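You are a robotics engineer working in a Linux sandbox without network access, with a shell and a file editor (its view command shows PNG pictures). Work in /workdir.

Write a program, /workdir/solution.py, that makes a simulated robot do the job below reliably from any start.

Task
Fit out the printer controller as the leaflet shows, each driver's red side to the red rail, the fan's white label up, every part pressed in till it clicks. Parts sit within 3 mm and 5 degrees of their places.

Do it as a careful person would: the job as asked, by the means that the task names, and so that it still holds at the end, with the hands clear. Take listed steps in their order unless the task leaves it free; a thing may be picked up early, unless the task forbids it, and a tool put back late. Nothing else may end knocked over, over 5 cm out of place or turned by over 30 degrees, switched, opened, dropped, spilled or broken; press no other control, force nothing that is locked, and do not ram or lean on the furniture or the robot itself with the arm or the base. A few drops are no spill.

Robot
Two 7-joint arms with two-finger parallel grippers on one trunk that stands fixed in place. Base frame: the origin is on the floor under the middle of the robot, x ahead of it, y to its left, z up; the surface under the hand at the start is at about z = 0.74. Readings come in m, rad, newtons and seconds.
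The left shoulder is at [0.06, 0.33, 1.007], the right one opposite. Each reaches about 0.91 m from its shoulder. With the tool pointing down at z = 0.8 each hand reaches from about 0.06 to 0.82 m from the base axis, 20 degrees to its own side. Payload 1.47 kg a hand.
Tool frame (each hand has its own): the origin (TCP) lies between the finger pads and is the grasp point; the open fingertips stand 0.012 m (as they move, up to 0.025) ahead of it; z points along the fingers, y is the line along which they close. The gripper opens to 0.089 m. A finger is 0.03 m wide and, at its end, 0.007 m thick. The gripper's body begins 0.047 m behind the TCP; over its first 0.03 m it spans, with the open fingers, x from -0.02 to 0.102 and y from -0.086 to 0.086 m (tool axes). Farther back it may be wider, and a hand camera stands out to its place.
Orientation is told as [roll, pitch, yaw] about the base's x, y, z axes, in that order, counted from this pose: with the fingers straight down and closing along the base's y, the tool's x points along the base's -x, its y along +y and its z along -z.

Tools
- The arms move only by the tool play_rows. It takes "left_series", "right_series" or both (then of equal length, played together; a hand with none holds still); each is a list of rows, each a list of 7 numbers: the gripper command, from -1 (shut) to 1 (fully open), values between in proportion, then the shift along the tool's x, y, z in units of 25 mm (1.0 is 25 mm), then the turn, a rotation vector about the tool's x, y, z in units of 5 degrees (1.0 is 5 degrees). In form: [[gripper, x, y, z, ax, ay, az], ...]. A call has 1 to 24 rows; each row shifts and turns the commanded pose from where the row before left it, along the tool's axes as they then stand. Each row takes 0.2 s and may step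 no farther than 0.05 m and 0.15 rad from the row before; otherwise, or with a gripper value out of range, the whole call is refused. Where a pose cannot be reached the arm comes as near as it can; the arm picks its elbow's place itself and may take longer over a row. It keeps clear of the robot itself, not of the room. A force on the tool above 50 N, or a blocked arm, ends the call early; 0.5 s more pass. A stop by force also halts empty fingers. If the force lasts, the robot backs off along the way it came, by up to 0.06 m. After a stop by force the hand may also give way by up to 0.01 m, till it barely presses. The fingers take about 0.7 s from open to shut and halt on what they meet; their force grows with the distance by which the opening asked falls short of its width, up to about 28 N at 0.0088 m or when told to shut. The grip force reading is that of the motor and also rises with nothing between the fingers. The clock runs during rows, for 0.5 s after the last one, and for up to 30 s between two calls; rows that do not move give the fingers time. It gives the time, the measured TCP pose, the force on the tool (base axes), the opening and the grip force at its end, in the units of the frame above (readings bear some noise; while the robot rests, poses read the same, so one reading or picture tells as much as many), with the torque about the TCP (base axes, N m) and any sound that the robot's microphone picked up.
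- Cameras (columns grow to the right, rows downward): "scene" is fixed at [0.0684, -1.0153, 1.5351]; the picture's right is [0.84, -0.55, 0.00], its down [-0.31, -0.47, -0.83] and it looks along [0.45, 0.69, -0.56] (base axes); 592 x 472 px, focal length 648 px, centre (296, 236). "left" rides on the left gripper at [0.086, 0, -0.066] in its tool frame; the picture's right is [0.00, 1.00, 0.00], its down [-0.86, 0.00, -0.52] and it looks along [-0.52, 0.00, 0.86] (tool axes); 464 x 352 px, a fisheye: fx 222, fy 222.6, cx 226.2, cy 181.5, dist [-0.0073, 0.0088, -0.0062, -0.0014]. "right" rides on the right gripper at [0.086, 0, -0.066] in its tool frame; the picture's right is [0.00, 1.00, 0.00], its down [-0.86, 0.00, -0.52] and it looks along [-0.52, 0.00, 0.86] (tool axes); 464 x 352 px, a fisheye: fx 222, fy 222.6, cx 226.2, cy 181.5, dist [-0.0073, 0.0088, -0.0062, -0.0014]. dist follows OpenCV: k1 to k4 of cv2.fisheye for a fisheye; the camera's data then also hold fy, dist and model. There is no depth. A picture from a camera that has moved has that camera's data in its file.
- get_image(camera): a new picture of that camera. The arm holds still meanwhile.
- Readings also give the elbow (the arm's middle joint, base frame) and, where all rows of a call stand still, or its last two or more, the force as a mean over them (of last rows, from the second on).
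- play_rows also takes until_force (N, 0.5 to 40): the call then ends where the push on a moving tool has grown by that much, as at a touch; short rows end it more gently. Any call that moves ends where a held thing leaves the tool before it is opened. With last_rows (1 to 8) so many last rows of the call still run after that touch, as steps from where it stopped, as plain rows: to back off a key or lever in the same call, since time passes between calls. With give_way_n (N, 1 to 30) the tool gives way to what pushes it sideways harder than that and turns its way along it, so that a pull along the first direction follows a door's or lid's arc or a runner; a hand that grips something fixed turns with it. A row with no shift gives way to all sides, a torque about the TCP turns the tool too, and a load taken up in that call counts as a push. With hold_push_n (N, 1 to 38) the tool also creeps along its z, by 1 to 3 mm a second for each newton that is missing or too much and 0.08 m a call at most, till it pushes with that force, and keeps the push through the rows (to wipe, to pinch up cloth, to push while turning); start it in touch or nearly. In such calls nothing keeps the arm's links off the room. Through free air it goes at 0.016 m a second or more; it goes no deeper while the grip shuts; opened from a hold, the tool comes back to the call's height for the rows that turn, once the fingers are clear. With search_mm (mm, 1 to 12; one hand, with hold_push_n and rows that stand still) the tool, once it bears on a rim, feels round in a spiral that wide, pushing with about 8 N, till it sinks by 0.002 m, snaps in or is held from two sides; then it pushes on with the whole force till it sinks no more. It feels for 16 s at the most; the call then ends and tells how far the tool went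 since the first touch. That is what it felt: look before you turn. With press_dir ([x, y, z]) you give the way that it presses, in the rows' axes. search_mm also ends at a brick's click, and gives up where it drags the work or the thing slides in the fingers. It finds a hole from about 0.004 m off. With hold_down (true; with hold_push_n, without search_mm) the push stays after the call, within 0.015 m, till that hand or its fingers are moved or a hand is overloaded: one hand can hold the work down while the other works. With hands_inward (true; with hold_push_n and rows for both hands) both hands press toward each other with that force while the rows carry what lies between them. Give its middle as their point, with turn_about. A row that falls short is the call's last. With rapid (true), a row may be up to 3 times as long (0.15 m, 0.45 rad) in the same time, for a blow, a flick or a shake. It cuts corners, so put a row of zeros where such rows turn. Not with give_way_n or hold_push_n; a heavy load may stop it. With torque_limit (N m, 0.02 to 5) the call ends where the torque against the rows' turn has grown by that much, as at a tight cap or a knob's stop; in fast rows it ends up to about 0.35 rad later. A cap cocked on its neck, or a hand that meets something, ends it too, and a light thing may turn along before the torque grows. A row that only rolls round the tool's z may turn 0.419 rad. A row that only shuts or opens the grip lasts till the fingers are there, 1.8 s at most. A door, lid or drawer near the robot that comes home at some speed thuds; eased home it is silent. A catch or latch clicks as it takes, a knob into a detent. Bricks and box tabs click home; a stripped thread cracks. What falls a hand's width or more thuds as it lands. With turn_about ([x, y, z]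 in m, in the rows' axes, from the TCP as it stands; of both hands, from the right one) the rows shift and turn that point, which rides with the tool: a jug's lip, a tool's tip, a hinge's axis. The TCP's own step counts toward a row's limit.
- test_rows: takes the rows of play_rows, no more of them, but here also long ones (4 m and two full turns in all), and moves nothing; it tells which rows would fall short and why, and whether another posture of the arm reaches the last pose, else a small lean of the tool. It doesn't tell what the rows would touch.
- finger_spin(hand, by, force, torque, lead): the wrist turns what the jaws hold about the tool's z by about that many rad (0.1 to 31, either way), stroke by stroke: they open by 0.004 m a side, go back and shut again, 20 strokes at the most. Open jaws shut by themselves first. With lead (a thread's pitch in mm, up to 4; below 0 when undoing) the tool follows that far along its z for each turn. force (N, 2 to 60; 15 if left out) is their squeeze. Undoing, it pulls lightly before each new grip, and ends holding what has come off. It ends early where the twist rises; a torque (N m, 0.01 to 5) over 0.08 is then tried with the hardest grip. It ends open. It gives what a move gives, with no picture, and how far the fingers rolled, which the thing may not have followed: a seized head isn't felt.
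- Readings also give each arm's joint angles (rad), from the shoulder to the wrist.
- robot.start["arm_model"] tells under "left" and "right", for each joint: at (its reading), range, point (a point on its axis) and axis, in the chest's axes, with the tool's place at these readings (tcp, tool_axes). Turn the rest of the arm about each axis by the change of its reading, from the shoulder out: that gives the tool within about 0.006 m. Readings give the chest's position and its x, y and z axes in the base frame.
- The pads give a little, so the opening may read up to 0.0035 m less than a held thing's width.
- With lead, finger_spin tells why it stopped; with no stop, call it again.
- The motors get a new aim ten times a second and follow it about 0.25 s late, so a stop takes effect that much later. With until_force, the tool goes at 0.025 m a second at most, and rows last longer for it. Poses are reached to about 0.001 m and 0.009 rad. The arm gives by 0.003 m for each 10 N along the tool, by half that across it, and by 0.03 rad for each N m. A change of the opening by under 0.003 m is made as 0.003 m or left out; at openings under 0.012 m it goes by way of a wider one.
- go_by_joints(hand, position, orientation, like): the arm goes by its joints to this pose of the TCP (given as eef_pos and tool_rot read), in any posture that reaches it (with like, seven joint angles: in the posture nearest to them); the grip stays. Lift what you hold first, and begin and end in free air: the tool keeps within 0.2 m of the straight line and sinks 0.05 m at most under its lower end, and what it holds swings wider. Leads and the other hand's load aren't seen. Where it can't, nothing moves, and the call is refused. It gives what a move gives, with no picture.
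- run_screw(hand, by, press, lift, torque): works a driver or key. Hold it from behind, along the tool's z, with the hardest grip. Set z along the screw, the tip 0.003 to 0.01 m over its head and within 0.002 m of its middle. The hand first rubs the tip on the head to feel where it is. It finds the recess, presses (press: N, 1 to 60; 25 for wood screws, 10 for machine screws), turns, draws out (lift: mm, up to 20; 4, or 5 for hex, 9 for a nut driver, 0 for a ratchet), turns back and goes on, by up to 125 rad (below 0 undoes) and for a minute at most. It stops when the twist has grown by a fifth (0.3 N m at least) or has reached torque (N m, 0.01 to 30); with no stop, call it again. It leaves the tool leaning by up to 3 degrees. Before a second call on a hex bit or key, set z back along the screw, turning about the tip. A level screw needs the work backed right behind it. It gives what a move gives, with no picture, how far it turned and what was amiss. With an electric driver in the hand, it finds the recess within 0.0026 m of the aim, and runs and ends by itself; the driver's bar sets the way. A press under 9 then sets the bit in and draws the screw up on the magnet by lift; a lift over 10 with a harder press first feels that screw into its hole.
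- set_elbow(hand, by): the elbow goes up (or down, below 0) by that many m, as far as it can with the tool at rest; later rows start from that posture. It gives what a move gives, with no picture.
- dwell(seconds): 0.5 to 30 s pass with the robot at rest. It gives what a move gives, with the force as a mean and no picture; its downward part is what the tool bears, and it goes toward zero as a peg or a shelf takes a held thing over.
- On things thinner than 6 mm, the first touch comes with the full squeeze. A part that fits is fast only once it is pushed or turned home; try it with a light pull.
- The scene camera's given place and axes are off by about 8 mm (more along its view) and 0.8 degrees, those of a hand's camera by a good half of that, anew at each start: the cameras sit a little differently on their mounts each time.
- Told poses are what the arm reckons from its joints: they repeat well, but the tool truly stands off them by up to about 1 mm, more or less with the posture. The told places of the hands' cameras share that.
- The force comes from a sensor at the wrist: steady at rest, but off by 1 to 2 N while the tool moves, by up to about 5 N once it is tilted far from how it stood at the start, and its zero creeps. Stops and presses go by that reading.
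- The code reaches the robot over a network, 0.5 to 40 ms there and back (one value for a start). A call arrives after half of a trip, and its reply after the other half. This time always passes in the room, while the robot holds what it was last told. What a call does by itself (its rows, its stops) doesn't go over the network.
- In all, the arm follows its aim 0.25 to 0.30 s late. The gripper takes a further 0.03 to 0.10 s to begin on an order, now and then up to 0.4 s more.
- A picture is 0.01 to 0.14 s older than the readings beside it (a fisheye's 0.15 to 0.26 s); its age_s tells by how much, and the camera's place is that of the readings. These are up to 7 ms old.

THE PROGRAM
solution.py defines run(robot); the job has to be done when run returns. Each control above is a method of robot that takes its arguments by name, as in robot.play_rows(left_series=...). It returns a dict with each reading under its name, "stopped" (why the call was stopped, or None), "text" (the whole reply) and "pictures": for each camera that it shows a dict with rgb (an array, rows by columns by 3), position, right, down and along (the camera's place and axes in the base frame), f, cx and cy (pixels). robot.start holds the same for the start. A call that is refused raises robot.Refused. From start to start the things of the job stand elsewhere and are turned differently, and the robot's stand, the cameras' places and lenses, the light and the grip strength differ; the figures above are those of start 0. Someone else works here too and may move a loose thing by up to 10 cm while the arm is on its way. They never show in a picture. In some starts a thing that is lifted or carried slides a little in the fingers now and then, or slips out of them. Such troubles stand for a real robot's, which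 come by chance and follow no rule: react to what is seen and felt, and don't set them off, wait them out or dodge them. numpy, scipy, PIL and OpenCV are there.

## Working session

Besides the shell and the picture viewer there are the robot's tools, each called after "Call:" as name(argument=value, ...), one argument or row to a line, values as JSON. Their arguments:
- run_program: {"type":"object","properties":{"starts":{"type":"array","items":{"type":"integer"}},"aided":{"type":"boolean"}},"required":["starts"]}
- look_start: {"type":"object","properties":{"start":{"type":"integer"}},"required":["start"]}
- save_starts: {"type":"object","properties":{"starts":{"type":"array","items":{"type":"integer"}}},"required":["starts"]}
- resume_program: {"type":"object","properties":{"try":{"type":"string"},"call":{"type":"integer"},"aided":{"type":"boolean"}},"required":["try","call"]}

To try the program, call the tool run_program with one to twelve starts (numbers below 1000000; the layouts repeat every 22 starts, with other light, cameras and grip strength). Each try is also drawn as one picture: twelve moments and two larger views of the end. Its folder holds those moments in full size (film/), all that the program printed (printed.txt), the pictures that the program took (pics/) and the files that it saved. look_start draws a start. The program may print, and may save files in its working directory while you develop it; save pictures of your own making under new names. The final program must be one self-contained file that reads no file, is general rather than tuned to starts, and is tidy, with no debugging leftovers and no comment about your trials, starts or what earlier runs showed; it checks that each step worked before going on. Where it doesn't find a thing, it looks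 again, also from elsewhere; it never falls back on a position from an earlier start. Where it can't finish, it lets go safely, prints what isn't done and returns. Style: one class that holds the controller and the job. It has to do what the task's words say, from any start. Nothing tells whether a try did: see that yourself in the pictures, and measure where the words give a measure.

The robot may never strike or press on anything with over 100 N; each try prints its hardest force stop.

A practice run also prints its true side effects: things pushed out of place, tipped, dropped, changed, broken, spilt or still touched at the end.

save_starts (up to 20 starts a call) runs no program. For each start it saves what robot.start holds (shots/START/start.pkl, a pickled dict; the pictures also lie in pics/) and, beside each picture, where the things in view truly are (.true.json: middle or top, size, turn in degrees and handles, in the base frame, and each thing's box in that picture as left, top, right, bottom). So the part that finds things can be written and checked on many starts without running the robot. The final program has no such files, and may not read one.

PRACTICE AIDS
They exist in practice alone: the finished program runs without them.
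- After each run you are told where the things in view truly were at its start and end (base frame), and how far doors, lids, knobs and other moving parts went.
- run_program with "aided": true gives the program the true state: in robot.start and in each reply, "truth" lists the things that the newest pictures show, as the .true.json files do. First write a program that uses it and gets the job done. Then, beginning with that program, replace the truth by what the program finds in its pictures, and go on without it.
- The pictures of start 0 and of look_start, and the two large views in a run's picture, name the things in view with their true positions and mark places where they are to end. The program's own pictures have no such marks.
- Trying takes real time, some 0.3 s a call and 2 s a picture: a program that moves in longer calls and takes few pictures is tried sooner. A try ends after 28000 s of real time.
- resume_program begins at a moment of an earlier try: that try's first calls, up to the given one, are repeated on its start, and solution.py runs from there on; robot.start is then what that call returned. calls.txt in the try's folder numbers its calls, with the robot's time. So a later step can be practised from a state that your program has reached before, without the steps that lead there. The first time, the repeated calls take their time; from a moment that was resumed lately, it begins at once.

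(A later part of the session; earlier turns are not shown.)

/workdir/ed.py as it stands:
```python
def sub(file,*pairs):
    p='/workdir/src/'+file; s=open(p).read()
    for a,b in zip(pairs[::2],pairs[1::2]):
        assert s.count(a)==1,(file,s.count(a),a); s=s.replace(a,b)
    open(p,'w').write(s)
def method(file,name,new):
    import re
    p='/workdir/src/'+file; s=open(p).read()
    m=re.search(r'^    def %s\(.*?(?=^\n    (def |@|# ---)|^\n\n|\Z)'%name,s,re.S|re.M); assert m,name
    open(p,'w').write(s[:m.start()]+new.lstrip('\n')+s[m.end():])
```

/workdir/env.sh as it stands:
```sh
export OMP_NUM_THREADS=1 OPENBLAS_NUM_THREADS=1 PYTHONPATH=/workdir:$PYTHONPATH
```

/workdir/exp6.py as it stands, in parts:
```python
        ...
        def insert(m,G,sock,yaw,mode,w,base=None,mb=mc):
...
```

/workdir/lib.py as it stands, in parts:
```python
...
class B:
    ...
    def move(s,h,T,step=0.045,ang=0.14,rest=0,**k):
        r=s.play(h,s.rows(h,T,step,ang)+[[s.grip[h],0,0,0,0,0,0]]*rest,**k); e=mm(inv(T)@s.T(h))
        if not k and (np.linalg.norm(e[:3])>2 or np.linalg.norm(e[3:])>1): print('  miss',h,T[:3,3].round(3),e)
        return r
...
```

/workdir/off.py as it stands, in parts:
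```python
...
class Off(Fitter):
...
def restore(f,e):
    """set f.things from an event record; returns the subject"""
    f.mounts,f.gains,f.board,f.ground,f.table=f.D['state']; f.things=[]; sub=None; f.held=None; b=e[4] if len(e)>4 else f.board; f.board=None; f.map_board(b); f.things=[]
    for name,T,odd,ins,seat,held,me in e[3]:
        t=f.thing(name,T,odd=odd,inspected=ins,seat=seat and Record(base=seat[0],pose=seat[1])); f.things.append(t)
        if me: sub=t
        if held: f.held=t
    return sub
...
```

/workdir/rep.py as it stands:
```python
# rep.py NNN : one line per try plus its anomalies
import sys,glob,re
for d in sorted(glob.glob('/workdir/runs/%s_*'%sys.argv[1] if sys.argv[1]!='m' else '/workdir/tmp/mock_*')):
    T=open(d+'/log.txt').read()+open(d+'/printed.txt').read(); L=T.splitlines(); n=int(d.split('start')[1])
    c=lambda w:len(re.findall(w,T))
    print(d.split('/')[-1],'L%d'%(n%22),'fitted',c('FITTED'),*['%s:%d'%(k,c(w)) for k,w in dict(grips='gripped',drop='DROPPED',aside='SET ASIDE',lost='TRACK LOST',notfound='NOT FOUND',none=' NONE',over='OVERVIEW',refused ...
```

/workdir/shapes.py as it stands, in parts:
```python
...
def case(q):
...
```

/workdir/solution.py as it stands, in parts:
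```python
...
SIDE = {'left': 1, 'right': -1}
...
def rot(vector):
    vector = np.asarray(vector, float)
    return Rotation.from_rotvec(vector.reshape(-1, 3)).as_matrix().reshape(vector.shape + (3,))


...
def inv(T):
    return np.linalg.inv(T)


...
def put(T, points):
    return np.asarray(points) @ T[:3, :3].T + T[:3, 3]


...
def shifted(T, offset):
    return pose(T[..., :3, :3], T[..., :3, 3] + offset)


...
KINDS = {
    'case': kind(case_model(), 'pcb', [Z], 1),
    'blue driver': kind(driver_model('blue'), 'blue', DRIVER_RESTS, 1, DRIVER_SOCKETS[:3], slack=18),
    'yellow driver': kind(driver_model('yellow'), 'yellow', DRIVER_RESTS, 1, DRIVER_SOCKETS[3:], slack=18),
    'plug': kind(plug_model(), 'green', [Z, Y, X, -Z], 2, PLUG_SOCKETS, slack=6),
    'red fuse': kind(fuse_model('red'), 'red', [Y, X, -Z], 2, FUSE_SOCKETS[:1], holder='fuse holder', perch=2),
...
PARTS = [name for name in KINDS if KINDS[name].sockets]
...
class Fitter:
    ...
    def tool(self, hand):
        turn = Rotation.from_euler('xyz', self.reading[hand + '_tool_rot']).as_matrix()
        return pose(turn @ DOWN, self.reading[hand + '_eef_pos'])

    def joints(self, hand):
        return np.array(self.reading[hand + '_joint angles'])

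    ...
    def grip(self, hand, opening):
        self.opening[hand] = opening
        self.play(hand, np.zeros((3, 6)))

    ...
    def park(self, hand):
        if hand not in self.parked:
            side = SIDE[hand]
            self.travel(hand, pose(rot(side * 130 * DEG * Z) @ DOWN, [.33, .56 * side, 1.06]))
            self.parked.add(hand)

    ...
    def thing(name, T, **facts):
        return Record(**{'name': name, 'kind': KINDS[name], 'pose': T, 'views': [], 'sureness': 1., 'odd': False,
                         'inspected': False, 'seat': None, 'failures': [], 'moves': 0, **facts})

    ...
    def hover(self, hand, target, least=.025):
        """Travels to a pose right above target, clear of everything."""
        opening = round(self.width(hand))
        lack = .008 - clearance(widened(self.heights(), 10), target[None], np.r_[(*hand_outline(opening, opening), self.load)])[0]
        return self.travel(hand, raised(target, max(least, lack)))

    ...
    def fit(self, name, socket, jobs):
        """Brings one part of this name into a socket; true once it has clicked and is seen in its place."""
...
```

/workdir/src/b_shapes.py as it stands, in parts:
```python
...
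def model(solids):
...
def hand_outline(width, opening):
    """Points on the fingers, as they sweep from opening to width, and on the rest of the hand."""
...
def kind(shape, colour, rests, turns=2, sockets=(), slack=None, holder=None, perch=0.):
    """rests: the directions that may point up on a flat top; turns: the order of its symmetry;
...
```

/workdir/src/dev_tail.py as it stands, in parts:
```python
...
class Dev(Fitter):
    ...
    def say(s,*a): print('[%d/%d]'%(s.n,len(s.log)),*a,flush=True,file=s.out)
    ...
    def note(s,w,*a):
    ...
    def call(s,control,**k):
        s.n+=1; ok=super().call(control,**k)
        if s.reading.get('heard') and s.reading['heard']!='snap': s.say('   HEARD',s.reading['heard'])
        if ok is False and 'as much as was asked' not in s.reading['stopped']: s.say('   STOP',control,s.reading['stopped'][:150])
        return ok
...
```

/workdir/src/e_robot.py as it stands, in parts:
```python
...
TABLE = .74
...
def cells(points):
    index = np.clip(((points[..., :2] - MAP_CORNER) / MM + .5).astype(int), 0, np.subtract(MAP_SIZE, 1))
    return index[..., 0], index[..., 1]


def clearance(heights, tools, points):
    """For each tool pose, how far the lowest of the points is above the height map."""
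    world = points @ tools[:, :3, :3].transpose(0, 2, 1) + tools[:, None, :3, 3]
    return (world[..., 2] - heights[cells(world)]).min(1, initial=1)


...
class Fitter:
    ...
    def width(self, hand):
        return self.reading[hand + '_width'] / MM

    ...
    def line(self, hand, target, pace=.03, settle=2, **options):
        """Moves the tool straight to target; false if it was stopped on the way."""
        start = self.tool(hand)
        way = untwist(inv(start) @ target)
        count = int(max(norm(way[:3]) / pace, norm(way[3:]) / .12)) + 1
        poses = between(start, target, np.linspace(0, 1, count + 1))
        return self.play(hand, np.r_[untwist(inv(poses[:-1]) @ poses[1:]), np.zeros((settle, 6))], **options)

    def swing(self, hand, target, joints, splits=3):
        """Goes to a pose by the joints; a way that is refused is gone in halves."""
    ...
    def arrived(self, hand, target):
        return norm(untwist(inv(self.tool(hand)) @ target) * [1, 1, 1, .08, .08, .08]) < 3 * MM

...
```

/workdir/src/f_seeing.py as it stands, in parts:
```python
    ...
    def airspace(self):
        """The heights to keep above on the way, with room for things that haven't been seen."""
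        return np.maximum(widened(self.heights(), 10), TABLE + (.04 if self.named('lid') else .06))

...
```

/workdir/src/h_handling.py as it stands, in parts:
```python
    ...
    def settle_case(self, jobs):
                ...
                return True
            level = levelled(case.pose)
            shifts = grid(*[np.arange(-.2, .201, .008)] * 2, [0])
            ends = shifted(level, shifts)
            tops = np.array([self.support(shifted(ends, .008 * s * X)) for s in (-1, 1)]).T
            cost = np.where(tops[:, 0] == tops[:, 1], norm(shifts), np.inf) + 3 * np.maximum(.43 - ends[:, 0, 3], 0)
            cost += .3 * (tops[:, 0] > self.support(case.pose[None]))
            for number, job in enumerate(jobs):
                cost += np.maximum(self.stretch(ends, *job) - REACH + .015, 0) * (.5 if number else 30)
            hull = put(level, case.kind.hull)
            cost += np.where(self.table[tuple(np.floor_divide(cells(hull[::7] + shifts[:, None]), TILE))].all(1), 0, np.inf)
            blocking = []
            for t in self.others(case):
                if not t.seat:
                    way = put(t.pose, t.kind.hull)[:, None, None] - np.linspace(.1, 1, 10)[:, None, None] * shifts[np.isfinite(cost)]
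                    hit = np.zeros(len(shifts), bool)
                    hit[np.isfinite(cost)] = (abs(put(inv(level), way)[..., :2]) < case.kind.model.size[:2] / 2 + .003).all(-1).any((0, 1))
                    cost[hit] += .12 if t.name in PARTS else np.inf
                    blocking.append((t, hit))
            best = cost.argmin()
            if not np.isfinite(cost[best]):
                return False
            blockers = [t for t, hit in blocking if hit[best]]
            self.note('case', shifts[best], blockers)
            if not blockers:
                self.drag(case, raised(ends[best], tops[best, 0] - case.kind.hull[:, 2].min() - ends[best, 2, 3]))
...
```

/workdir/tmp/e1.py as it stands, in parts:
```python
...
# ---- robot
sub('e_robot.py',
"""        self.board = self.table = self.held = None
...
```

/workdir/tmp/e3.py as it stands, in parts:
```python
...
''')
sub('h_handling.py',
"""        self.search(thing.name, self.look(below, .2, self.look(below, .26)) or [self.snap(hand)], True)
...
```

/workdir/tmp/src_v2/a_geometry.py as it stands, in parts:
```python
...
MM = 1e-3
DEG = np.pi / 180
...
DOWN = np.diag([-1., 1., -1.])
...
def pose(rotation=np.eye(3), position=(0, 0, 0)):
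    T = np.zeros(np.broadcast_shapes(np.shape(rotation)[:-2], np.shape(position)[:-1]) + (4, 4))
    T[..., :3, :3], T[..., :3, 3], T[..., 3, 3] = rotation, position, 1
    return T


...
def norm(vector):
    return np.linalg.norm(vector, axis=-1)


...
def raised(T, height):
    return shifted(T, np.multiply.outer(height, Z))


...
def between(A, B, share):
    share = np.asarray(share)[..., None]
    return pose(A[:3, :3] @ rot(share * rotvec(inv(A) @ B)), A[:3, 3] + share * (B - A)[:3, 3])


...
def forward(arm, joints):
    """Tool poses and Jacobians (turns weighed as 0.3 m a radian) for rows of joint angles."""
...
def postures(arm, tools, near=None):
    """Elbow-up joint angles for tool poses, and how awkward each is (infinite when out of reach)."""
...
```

View /workdir/tmp/show.png

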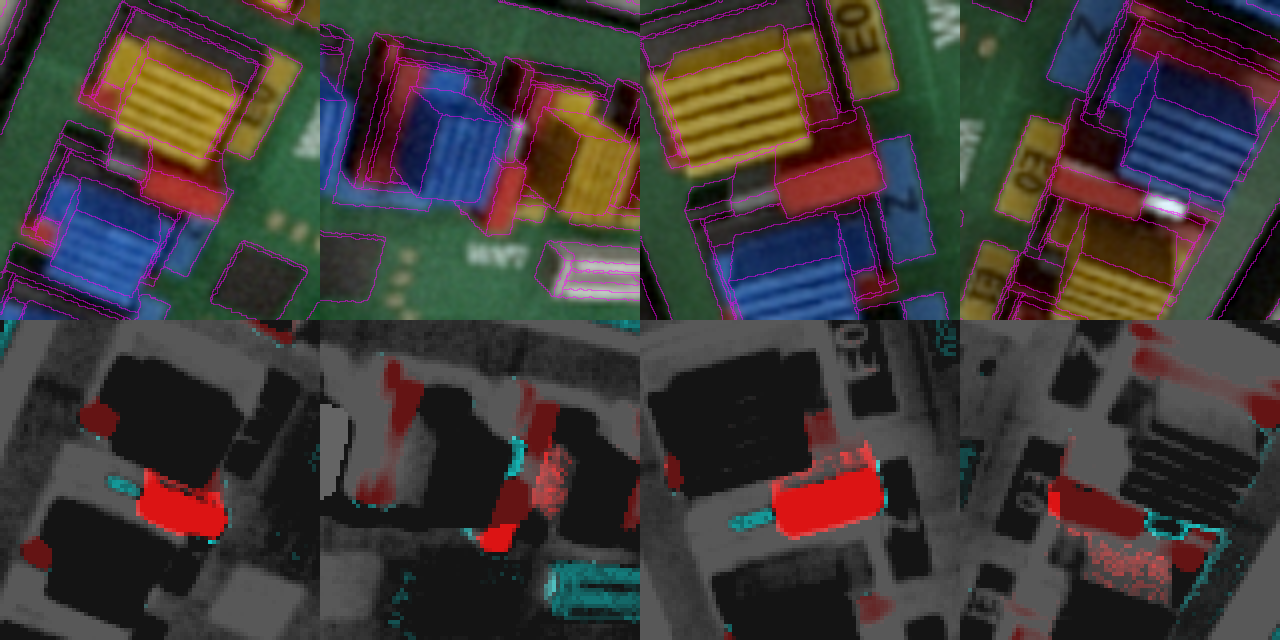

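```bash
cd /workdir; . ./env.sh
cat > src/dev_drop.py <<'EOF'
class GiveUp(Exception): pass
Plain=Dev
class Dev(Plain):
    def run(s):
        s.rng=np.random.default_rng(int(abs(s.joints('left')).sum()*1e5)+int(s.robot.start['pictures']['left']['rgb'].sum()))
        jobs=[(name,socket) for name in PARTS for socket in KINDS[name].sockets]
        P={'blue driver':.25,'yellow driver':.45,'plug':.5,'red fuse':1,'blue fuse':1,'wifi module':1,'lid':.5,'fan':.5}; failed=[]
        for i,job in enumerate(jobs):
            if failed and job[0]=='lid': break
            s.quota=int(s.rng.random()<P[job[0]]); s.count=0; s.job=job[0]
            try: ok=s.fit(*job,jobs[i:])
            except GiveUp: ok=False
            if ok: s.note('fitted',*job)
            else: s.say('GAVE UP',*job); failed.append(job[0])
        for hand in SIDE: s.park(hand)
        print('Not fitted: '+str(failed) if failed else 'All parts are fitted.')
    def transfer(s,thing,seat):
        s.count+=1
        if s.count>13: raise GiveUp
        return super().transfer(thing,seat)
    def deliver(s,thing,move):
        if not(move.seat and s.quota): return super().deliver(thing,move)
        s.quota-=1; hand=move.hand; big=thing.name in('lid','fan')
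        aim=put(move.base.pose,np.r_[s.rng.uniform(-1,1,2)*([.025,.025] if big else [.07,.042]),0])
        step=rot(s.rng.uniform(0,6.3)*Z)@X*s.rng.uniform(0,.02)
        target=move.end@move.grasp; target=shifted(target,(aim-target[:3,3])*[1,1,0]-2*step+Z*s.rng.uniform(.035,.05 if big else .075))
        if s.hover(hand,target,0):
            d=list(s.tool(hand)[:3,:3].T@step/.025)+[0,0,0]; g=min(1,(move.width+14)/44.5-1)
            s.call('play_rows',**{hand+'_series':[[-1]+d]+[[g]+d]*4}); s.grip(hand,0)
            s.say('DRILL',thing.name,put(inv(move.base.pose),aim)*1e3)
        return False
EOF
cat > build.sh <<'EOF'
#!/bin/bash
# build.sh [dev|drop]
cat src/[a-z]_*.py > solution.py; [ -n "$1" ] && cat src/dev_tail.py >> solution.py; [ "$1" = drop ] && cat src/dev_drop.py >> solution.py; python -m py_compile solution.py && wc -l solution.py
EOF
sed -i "s/dict(grips='gripped',/dict(grips='gripped',drill='DRILL',rough='ROUGH',gaveup='GAVE UP',/" rep.py
rm -rf tmp/mock_start*; ./build.sh drop && (time ./two.sh mock.py 3 11) 2>&1 | tail; python rep.py m; cat tmp/mock_start*/trace.txt
```

```text
1787 solution.py

real	4m37.932s
user	8m24.476s
sys	0m3.611s
mock_start11 L11 fitted 13 grips:41 drill:2 aside:4 over:6 tfail:4 case:7 | calls 1480 pics 210 cpu 276 clock 0.0 MB 907 real 277 | 
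mock_start3 L3 fitted 13 grips:33 drill:4 aside:4 over:2 case:1 | calls 1087 pics 150 cpu 232 clock 0.0 MB 492 real 233 | cat: 'tmp/mock_start*/trace.txt': No such file or directory
```

```bash
cd /workdir; grep -E "case shift|drag|FITTED|TRAVEL|ASIDE|DRILL|inspect case" tmp/mock_start11/log.txt | cut -c1-150 | head -70
```

```text
[42/10] inspect case@[699  60 762] t0 s2.5 TRUE[-0.1 -0.   0.1] t0 | 0:t0:c15
[42/10] case shift [-24.   8.   0.] []
[55/11]   drag [-0.  0.  0.] [-0. -0. -0.] F [0.1 0.2 0.1]  w1.9
[56/11]   drag [ 0. -0.  0.] [-0. -0.  0.] F [0.1 0.2 0.1]  w1.9
[99/21] inspect case@[675  68 762] t0 s2.5 TRUE[-0.   0.   0.1] t0 | 0:t0:c15
[163/29] FITTED blue driver (-52, 25)
[250/39] FITTED blue driver (-26, 25)
[250/39] case shift [-8. 16.  0.] ['blue fuse', 'blue driver']
[278/43] case shift [-8. 16.  0.] ['blue driver']
[307/47] case shift [-8. 16.  0.] []
[317/48]   drag [0. 0. 0.] [ 0.  0. -0.] F [0.1 0.2 0.1]  w1.9
[318/48]   drag [0. 0. 0.] [-0. -0.  0.] F [0.1 0.2 0.1]  w1.9
[361/58] inspect case@[667  84 762] t0 s2.4 TRUE[-0.  -0.   0.1] t0 | 0:t0:c15
[416/64] FITTED blue driver (0, 25)
[467/69] DRILL yellow driver [-65.   -5.3   0. ]
[467/69] SET ASIDE yellow driver w13.9
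[502/73] FITTED yellow driver (26, 25)
[502/73] case shift [   0. -128.    0.] []
[513/74]   drag [ 0. -0.  0.] [ 0. -0.  0.] F [0.1 0.2 0.1]  w1.9
[514/74]   drag [-0. -0.  0.] [-0. -0. -0.] F [0.1 0.2 0.1]  w1.9
[557/84] inspect case@[667 -44 762] t0 s2.4 TRUE[-0.  -0.   0.1] t0 | 0:t0:c15
[617/92] FITTED yellow driver (52, 25)
[681/101] FITTED plug (-60, -27)
[765/110] FITTED plug (-33, -27)
[846/119] FITTED plug (-6, -27)
[846/119] case shift [ 0. 56.  0.] []
[856/120]   drag [ 0.  0. -0.] [-0.  0. -0.] F [ 0.   0.  -0.1]  w1.9
[857/120]   drag [-0. -0. -0.] [-0. -0.  0.] F [ 0.   0.  -0.1]  w1.9
[903/130] inspect case@[667  12 762] t0 s2.2 TRUE[-0.   0.   0.1] t0 | 0:t0:c15
[947/136]    TRAVEL FAILED left [691.9 -24.1 863.1] [-90   0   0] at [653.7 190.  821.2] [-90   0   0]
[947/136] SET ASIDE red fuse w4.8
[1024/146] FITTED red fuse (24, -29)
[1058/150]    TRAVEL FAILED left [689.4 -24.  842. ] [-90   0   0] at [654.  190.1 820.2] [-90   0   0]
[1058/150] SET ASIDE blue fuse w4.8
[1135/160] FITTED blue fuse (57, -29)
[1135/160] case shift [ 0. 72.  0.] []
[1145/161]   drag [ 0.  0. -0.] [ 0. -0. -0.] F [0.1 0.2 0.1]  w1.9
[1146/161]   drag [0. 0. 0.] [0. 0. 0.] F [0.1 0.2 0.1]  w1.9
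[1189/171] inspect case@[667  84 762] t0 s2.2 TRUE[-0.  -0.   0.1] t0 | 0:t0:c15 -21538:t0:c15
[1215/174] DRILL wifi module [18.1  0.2  0. ]
[1215/174] SET ASIDE wifi module w5.2
[1289/184] FITTED wifi module (52, -3)
[1296/186]    TRAVEL FAILED left [768.  299.9 836. ] [-45   0   0] at [704.2 231.5 856.4] [-160   45  -20]
[1297/186]    TRAVEL FAILED left [768.  299.9 836. ] [135   0   0] at [704.2 231.5 856.4] [-160   45  -20]
[1417/203] FITTED lid (0, 0)
[1477/210] FITTED fan (0, 0)
```

```bash
cd /workdir; . ./env.sh; cat > tmp/t.py <<'EOF'
import sys; sys.path.insert(0,'/workdir')
from off import *
f=Off('tmp/mock_start11/log.pkl'); f.note=lambda *a:None
for n,tg,at in ((1058,[689.4,-24,842],[654,190.1,820.2]),(947,[691.9,-24.1,863.1],[653.7,190,821.2])):
    e=[e for e in f.D['ev'] if e[1]<=n][-1]; t=restore(f,e); f.held=t
    R=rot(-90*DEG*Z)@DOWN; A=pose(R,np.array(at)*MM); B=pose(R,np.array(tg)*MM); arm=f.arms['left']
    for dz in (0,.01,.02,.03,.05): print(dz,postures(arm,raised(B,dz)[None]))
    h=f.airspace(); pts=np.vstack(hand_outline(5,5)); W=put(B,pts); g=W[:,2]-h[cells(W)]; print(g.min(),W[g.argmin()])
    print(f.ground[np.arange(600,760,10),int(750-24)])
EOF
python tmp/t.py
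```

```text
0 (array([[ 0.51,  1.27, -0.  ,  0.4 ,  0.  ,  1.47,  2.08]]), array([inf]))
0.01 (array([[ 0.51,  1.27, -0.  ,  0.36,  0.  ,  1.5 ,  2.08]]), array([inf]))
0.02 (array([[ 0.51,  1.28, -0.  ,  0.31,  0.  ,  1.54,  2.08]]), array([inf]))
0.03 (array([[ 0.51,  1.29, -0.  ,  0.28,  0.  ,  1.57,  2.08]]), array([inf]))
0.05 (array([[ 0.51,  1.06, -0.  ,  0.65,  0.  ,  1.42,  2.08]]), array([inf]))
0.03193562684140727 [ 0.68 -0.03  0.82]
[0.75 0.75 0.75 0.75 0.75 0.75 0.75 0.75 0.75 0.75 0.75 0.75 0.75 0.75 0.75 0.75]
0 (array([[ 0.51,  1.3 , -0.  ,  0.27,  0.  ,  1.56,  2.08]]), array([inf]))
0.01 (array([[ 0.51,  1.33, -0.  ,  0.19,  0.  ,  1.61,  2.08]]), array([inf]))
0.02 (array([[ 0.51,  1.06, -0.  ,  0.66,  0.  ,  1.4 ,  2.08]]), array([inf]))
0.03 (array([[ 0.51,  1.03, -0.  ,  0.71,  0.  ,  1.39,  2.08]]), array([inf]))
0.05 (array([[ 0.51,  1.11, -0.  ,  0.48,  0.  ,  1.54,  2.08]]), array([inf]))
0.05293221278272209 [ 0.68 -0.04  0.84]
[0.75 0.75 0.75 0.75 0.75 0.75 0.75 0.75 0.75 0.75 0.75 0.75 0.75 0.75 0.75 0.75]
```

```bash
cd /workdir; . ./env.sh; cat > tmp/e4.py <<'EOF'
import sys; sys.path.insert(0,'/workdir')
from ed import *
method('e_robot.py','route','') if False else None
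method('e_robot.py','travel','''
    def route(self, hand, target):
        """A way to a pose that keeps clear of everything: where to rise to first, and the legs to go by the joints.
        It is as low as it may be; at need the arm folds on the way, or is drawn in at its ends."""
        arm, heights, opening = self.arms[hand], self.airspace(), round(self.width(hand))
        points = np.r_[(*hand_outline(opening, opening), self.load)]
        ends, share = np.array([self.tool(hand), target]), np.linspace(0, 1, 21)
        lowest = (ends[:, 2, :3] @ points.T).min(1) + ends[:, 2, 3]
        outward = (ends[:, :3, 3] - arm.points[0]) * [1, 1, 0]
        levels = TABLE + np.array([0, .05, .07, .09, .12, .15, .12, .15, .2])
        for drawn, (level, fold) in itertools.product((0, .08), zip(levels, [0] * 6 + [.4] * 3)):
            rises = np.maximum(level - lowest, 0)
            first, last = shifted(raised(ends, rises), -drawn * outward * (norm(outward) > .6)[:, None] * (rises > 0)[:, None])
            (start,), (strain,) = postures(arm, first[None], self.joints(hand)) if rises[0] else ([self.joints(hand)], [0])
            (goal,), (cost,) = postures(arm, last[None])
            path = start + np.outer(share, goal - start) + np.outer(1 - abs(2 * share - 1), [0, -fold, 0, 0, 0, 0, 0])
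            tools = forward(arm, path)[0]
            margin = .006 + .025 * min(1, abs(goal - start).max()) * np.sin(np.pi * share)
            slopes = np.r_[between(ends[0], first, share[4::4]), between(target, last, share[4::4])]
            if (np.isfinite(cost) and (clearance(heights, tools, points) > margin).all()
                    and (not drawn or clearance(heights, slopes, points).min() > 0)):
                stray = norm(tools[:, :3, 3] - between(first, last, share)[:, :3, 3]).max()
                split = fold or stray > .12 or tools[:, 2, 3].min() < min(first[2, 3], last[2, 3]) - .035
                return first if rises[0] else None, [(tools[10], path[10])] * bool(split) + [(last, goal)]
        return None, []

    def travel(self, hand, target):
        """Brings the tool to a pose in free air; false if it didn't get there."""
        first, legs = self.route(hand, target)
        self.parked.discard(hand)
        return (bool(legs) and (first is None or self.line(hand, first, settle=0)) and all(self.swing(hand, *leg) for leg in legs)
                and self.line(hand, target) and self.arrived(hand, target))
'''.replace("(start,), (strain,) = postures(arm, first[None], self.joints(hand)) if rises[0] else ([self.joints(hand)], [0])","start = postures(arm, first[None], self.joints(hand))[0][0] if rises[0] else self.joints(hand)"))
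sub('h_handling.py',"(.5 if number else 30)","(1.5 if number else 30)",
"""                    way = put(t.pose, t.kind.hull)[:, None, None] - np.linspace(.1, 1, 10)[:, None, None] * shifts[np.isfinite(cost)]
                    hit = np.zeros(len(shifts), bool)
                    hit[np.isfinite(cost)] = (abs(put(inv(level), way)[..., :2]) < case.kind.model.size[:2] / 2 + .003).all(-1).any((0, 1))
""","""                    outline = np.unique(put(inv(level) @ t.pose, t.kind.hull)[:, :2].round(3), axis=0)[:, None]
                    hit, steps = np.zeros(len(shifts), bool), shifts @ level[:3, :2]
                    for share in np.linspace(.1, 1, 10):
                        hit |= (abs(outline - share * steps) < case.kind.model.size[:2] / 2 + .003).all(-1).any(0)
""")
EOF
python tmp/e4.py; rm -rf tmp/mock_start*; ./build.sh drop && (time ./two.sh mock.py 18 11) 2>&1 | tail; python rep.py m; cat tmp/mock_start*/trace.txt; grep -hE "case shift|TRAVEL" tmp/mock_start*/log.txt | cut -c1-150
```

```text
1794 solution.py

real	4m33.688s
user	8m53.915s
sys	0m1.533s
mock_start11 L11 fitted 13 grips:38 drill:4 aside:4 over:3 case:4 | calls 1258 pics 170 cpu 272 clock 0.0 MB 348 real 272 | 
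mock_start18 L18 fitted 13 grips:38 drill:4 aside:4 over:3 case:2 | calls 1219 pics 167 cpu 264 clock 0.0 MB 351 real 265 | 
[42/10] case shift [-24.   8.   0.] []
[250/39] case shift [-128.    0.    0.] ['blue fuse', 'yellow driver']
[278/43] case shift [-128.    0.    0.] ['yellow driver']
[307/47] case shift [-128.    0.    0.] []
[42/10] case shift [-16. -56.   0.] []
[935/126] case shift [-136.  112.    0.] []cat: 'tmp/mock_start*/trace.txt': No such file or directory
```

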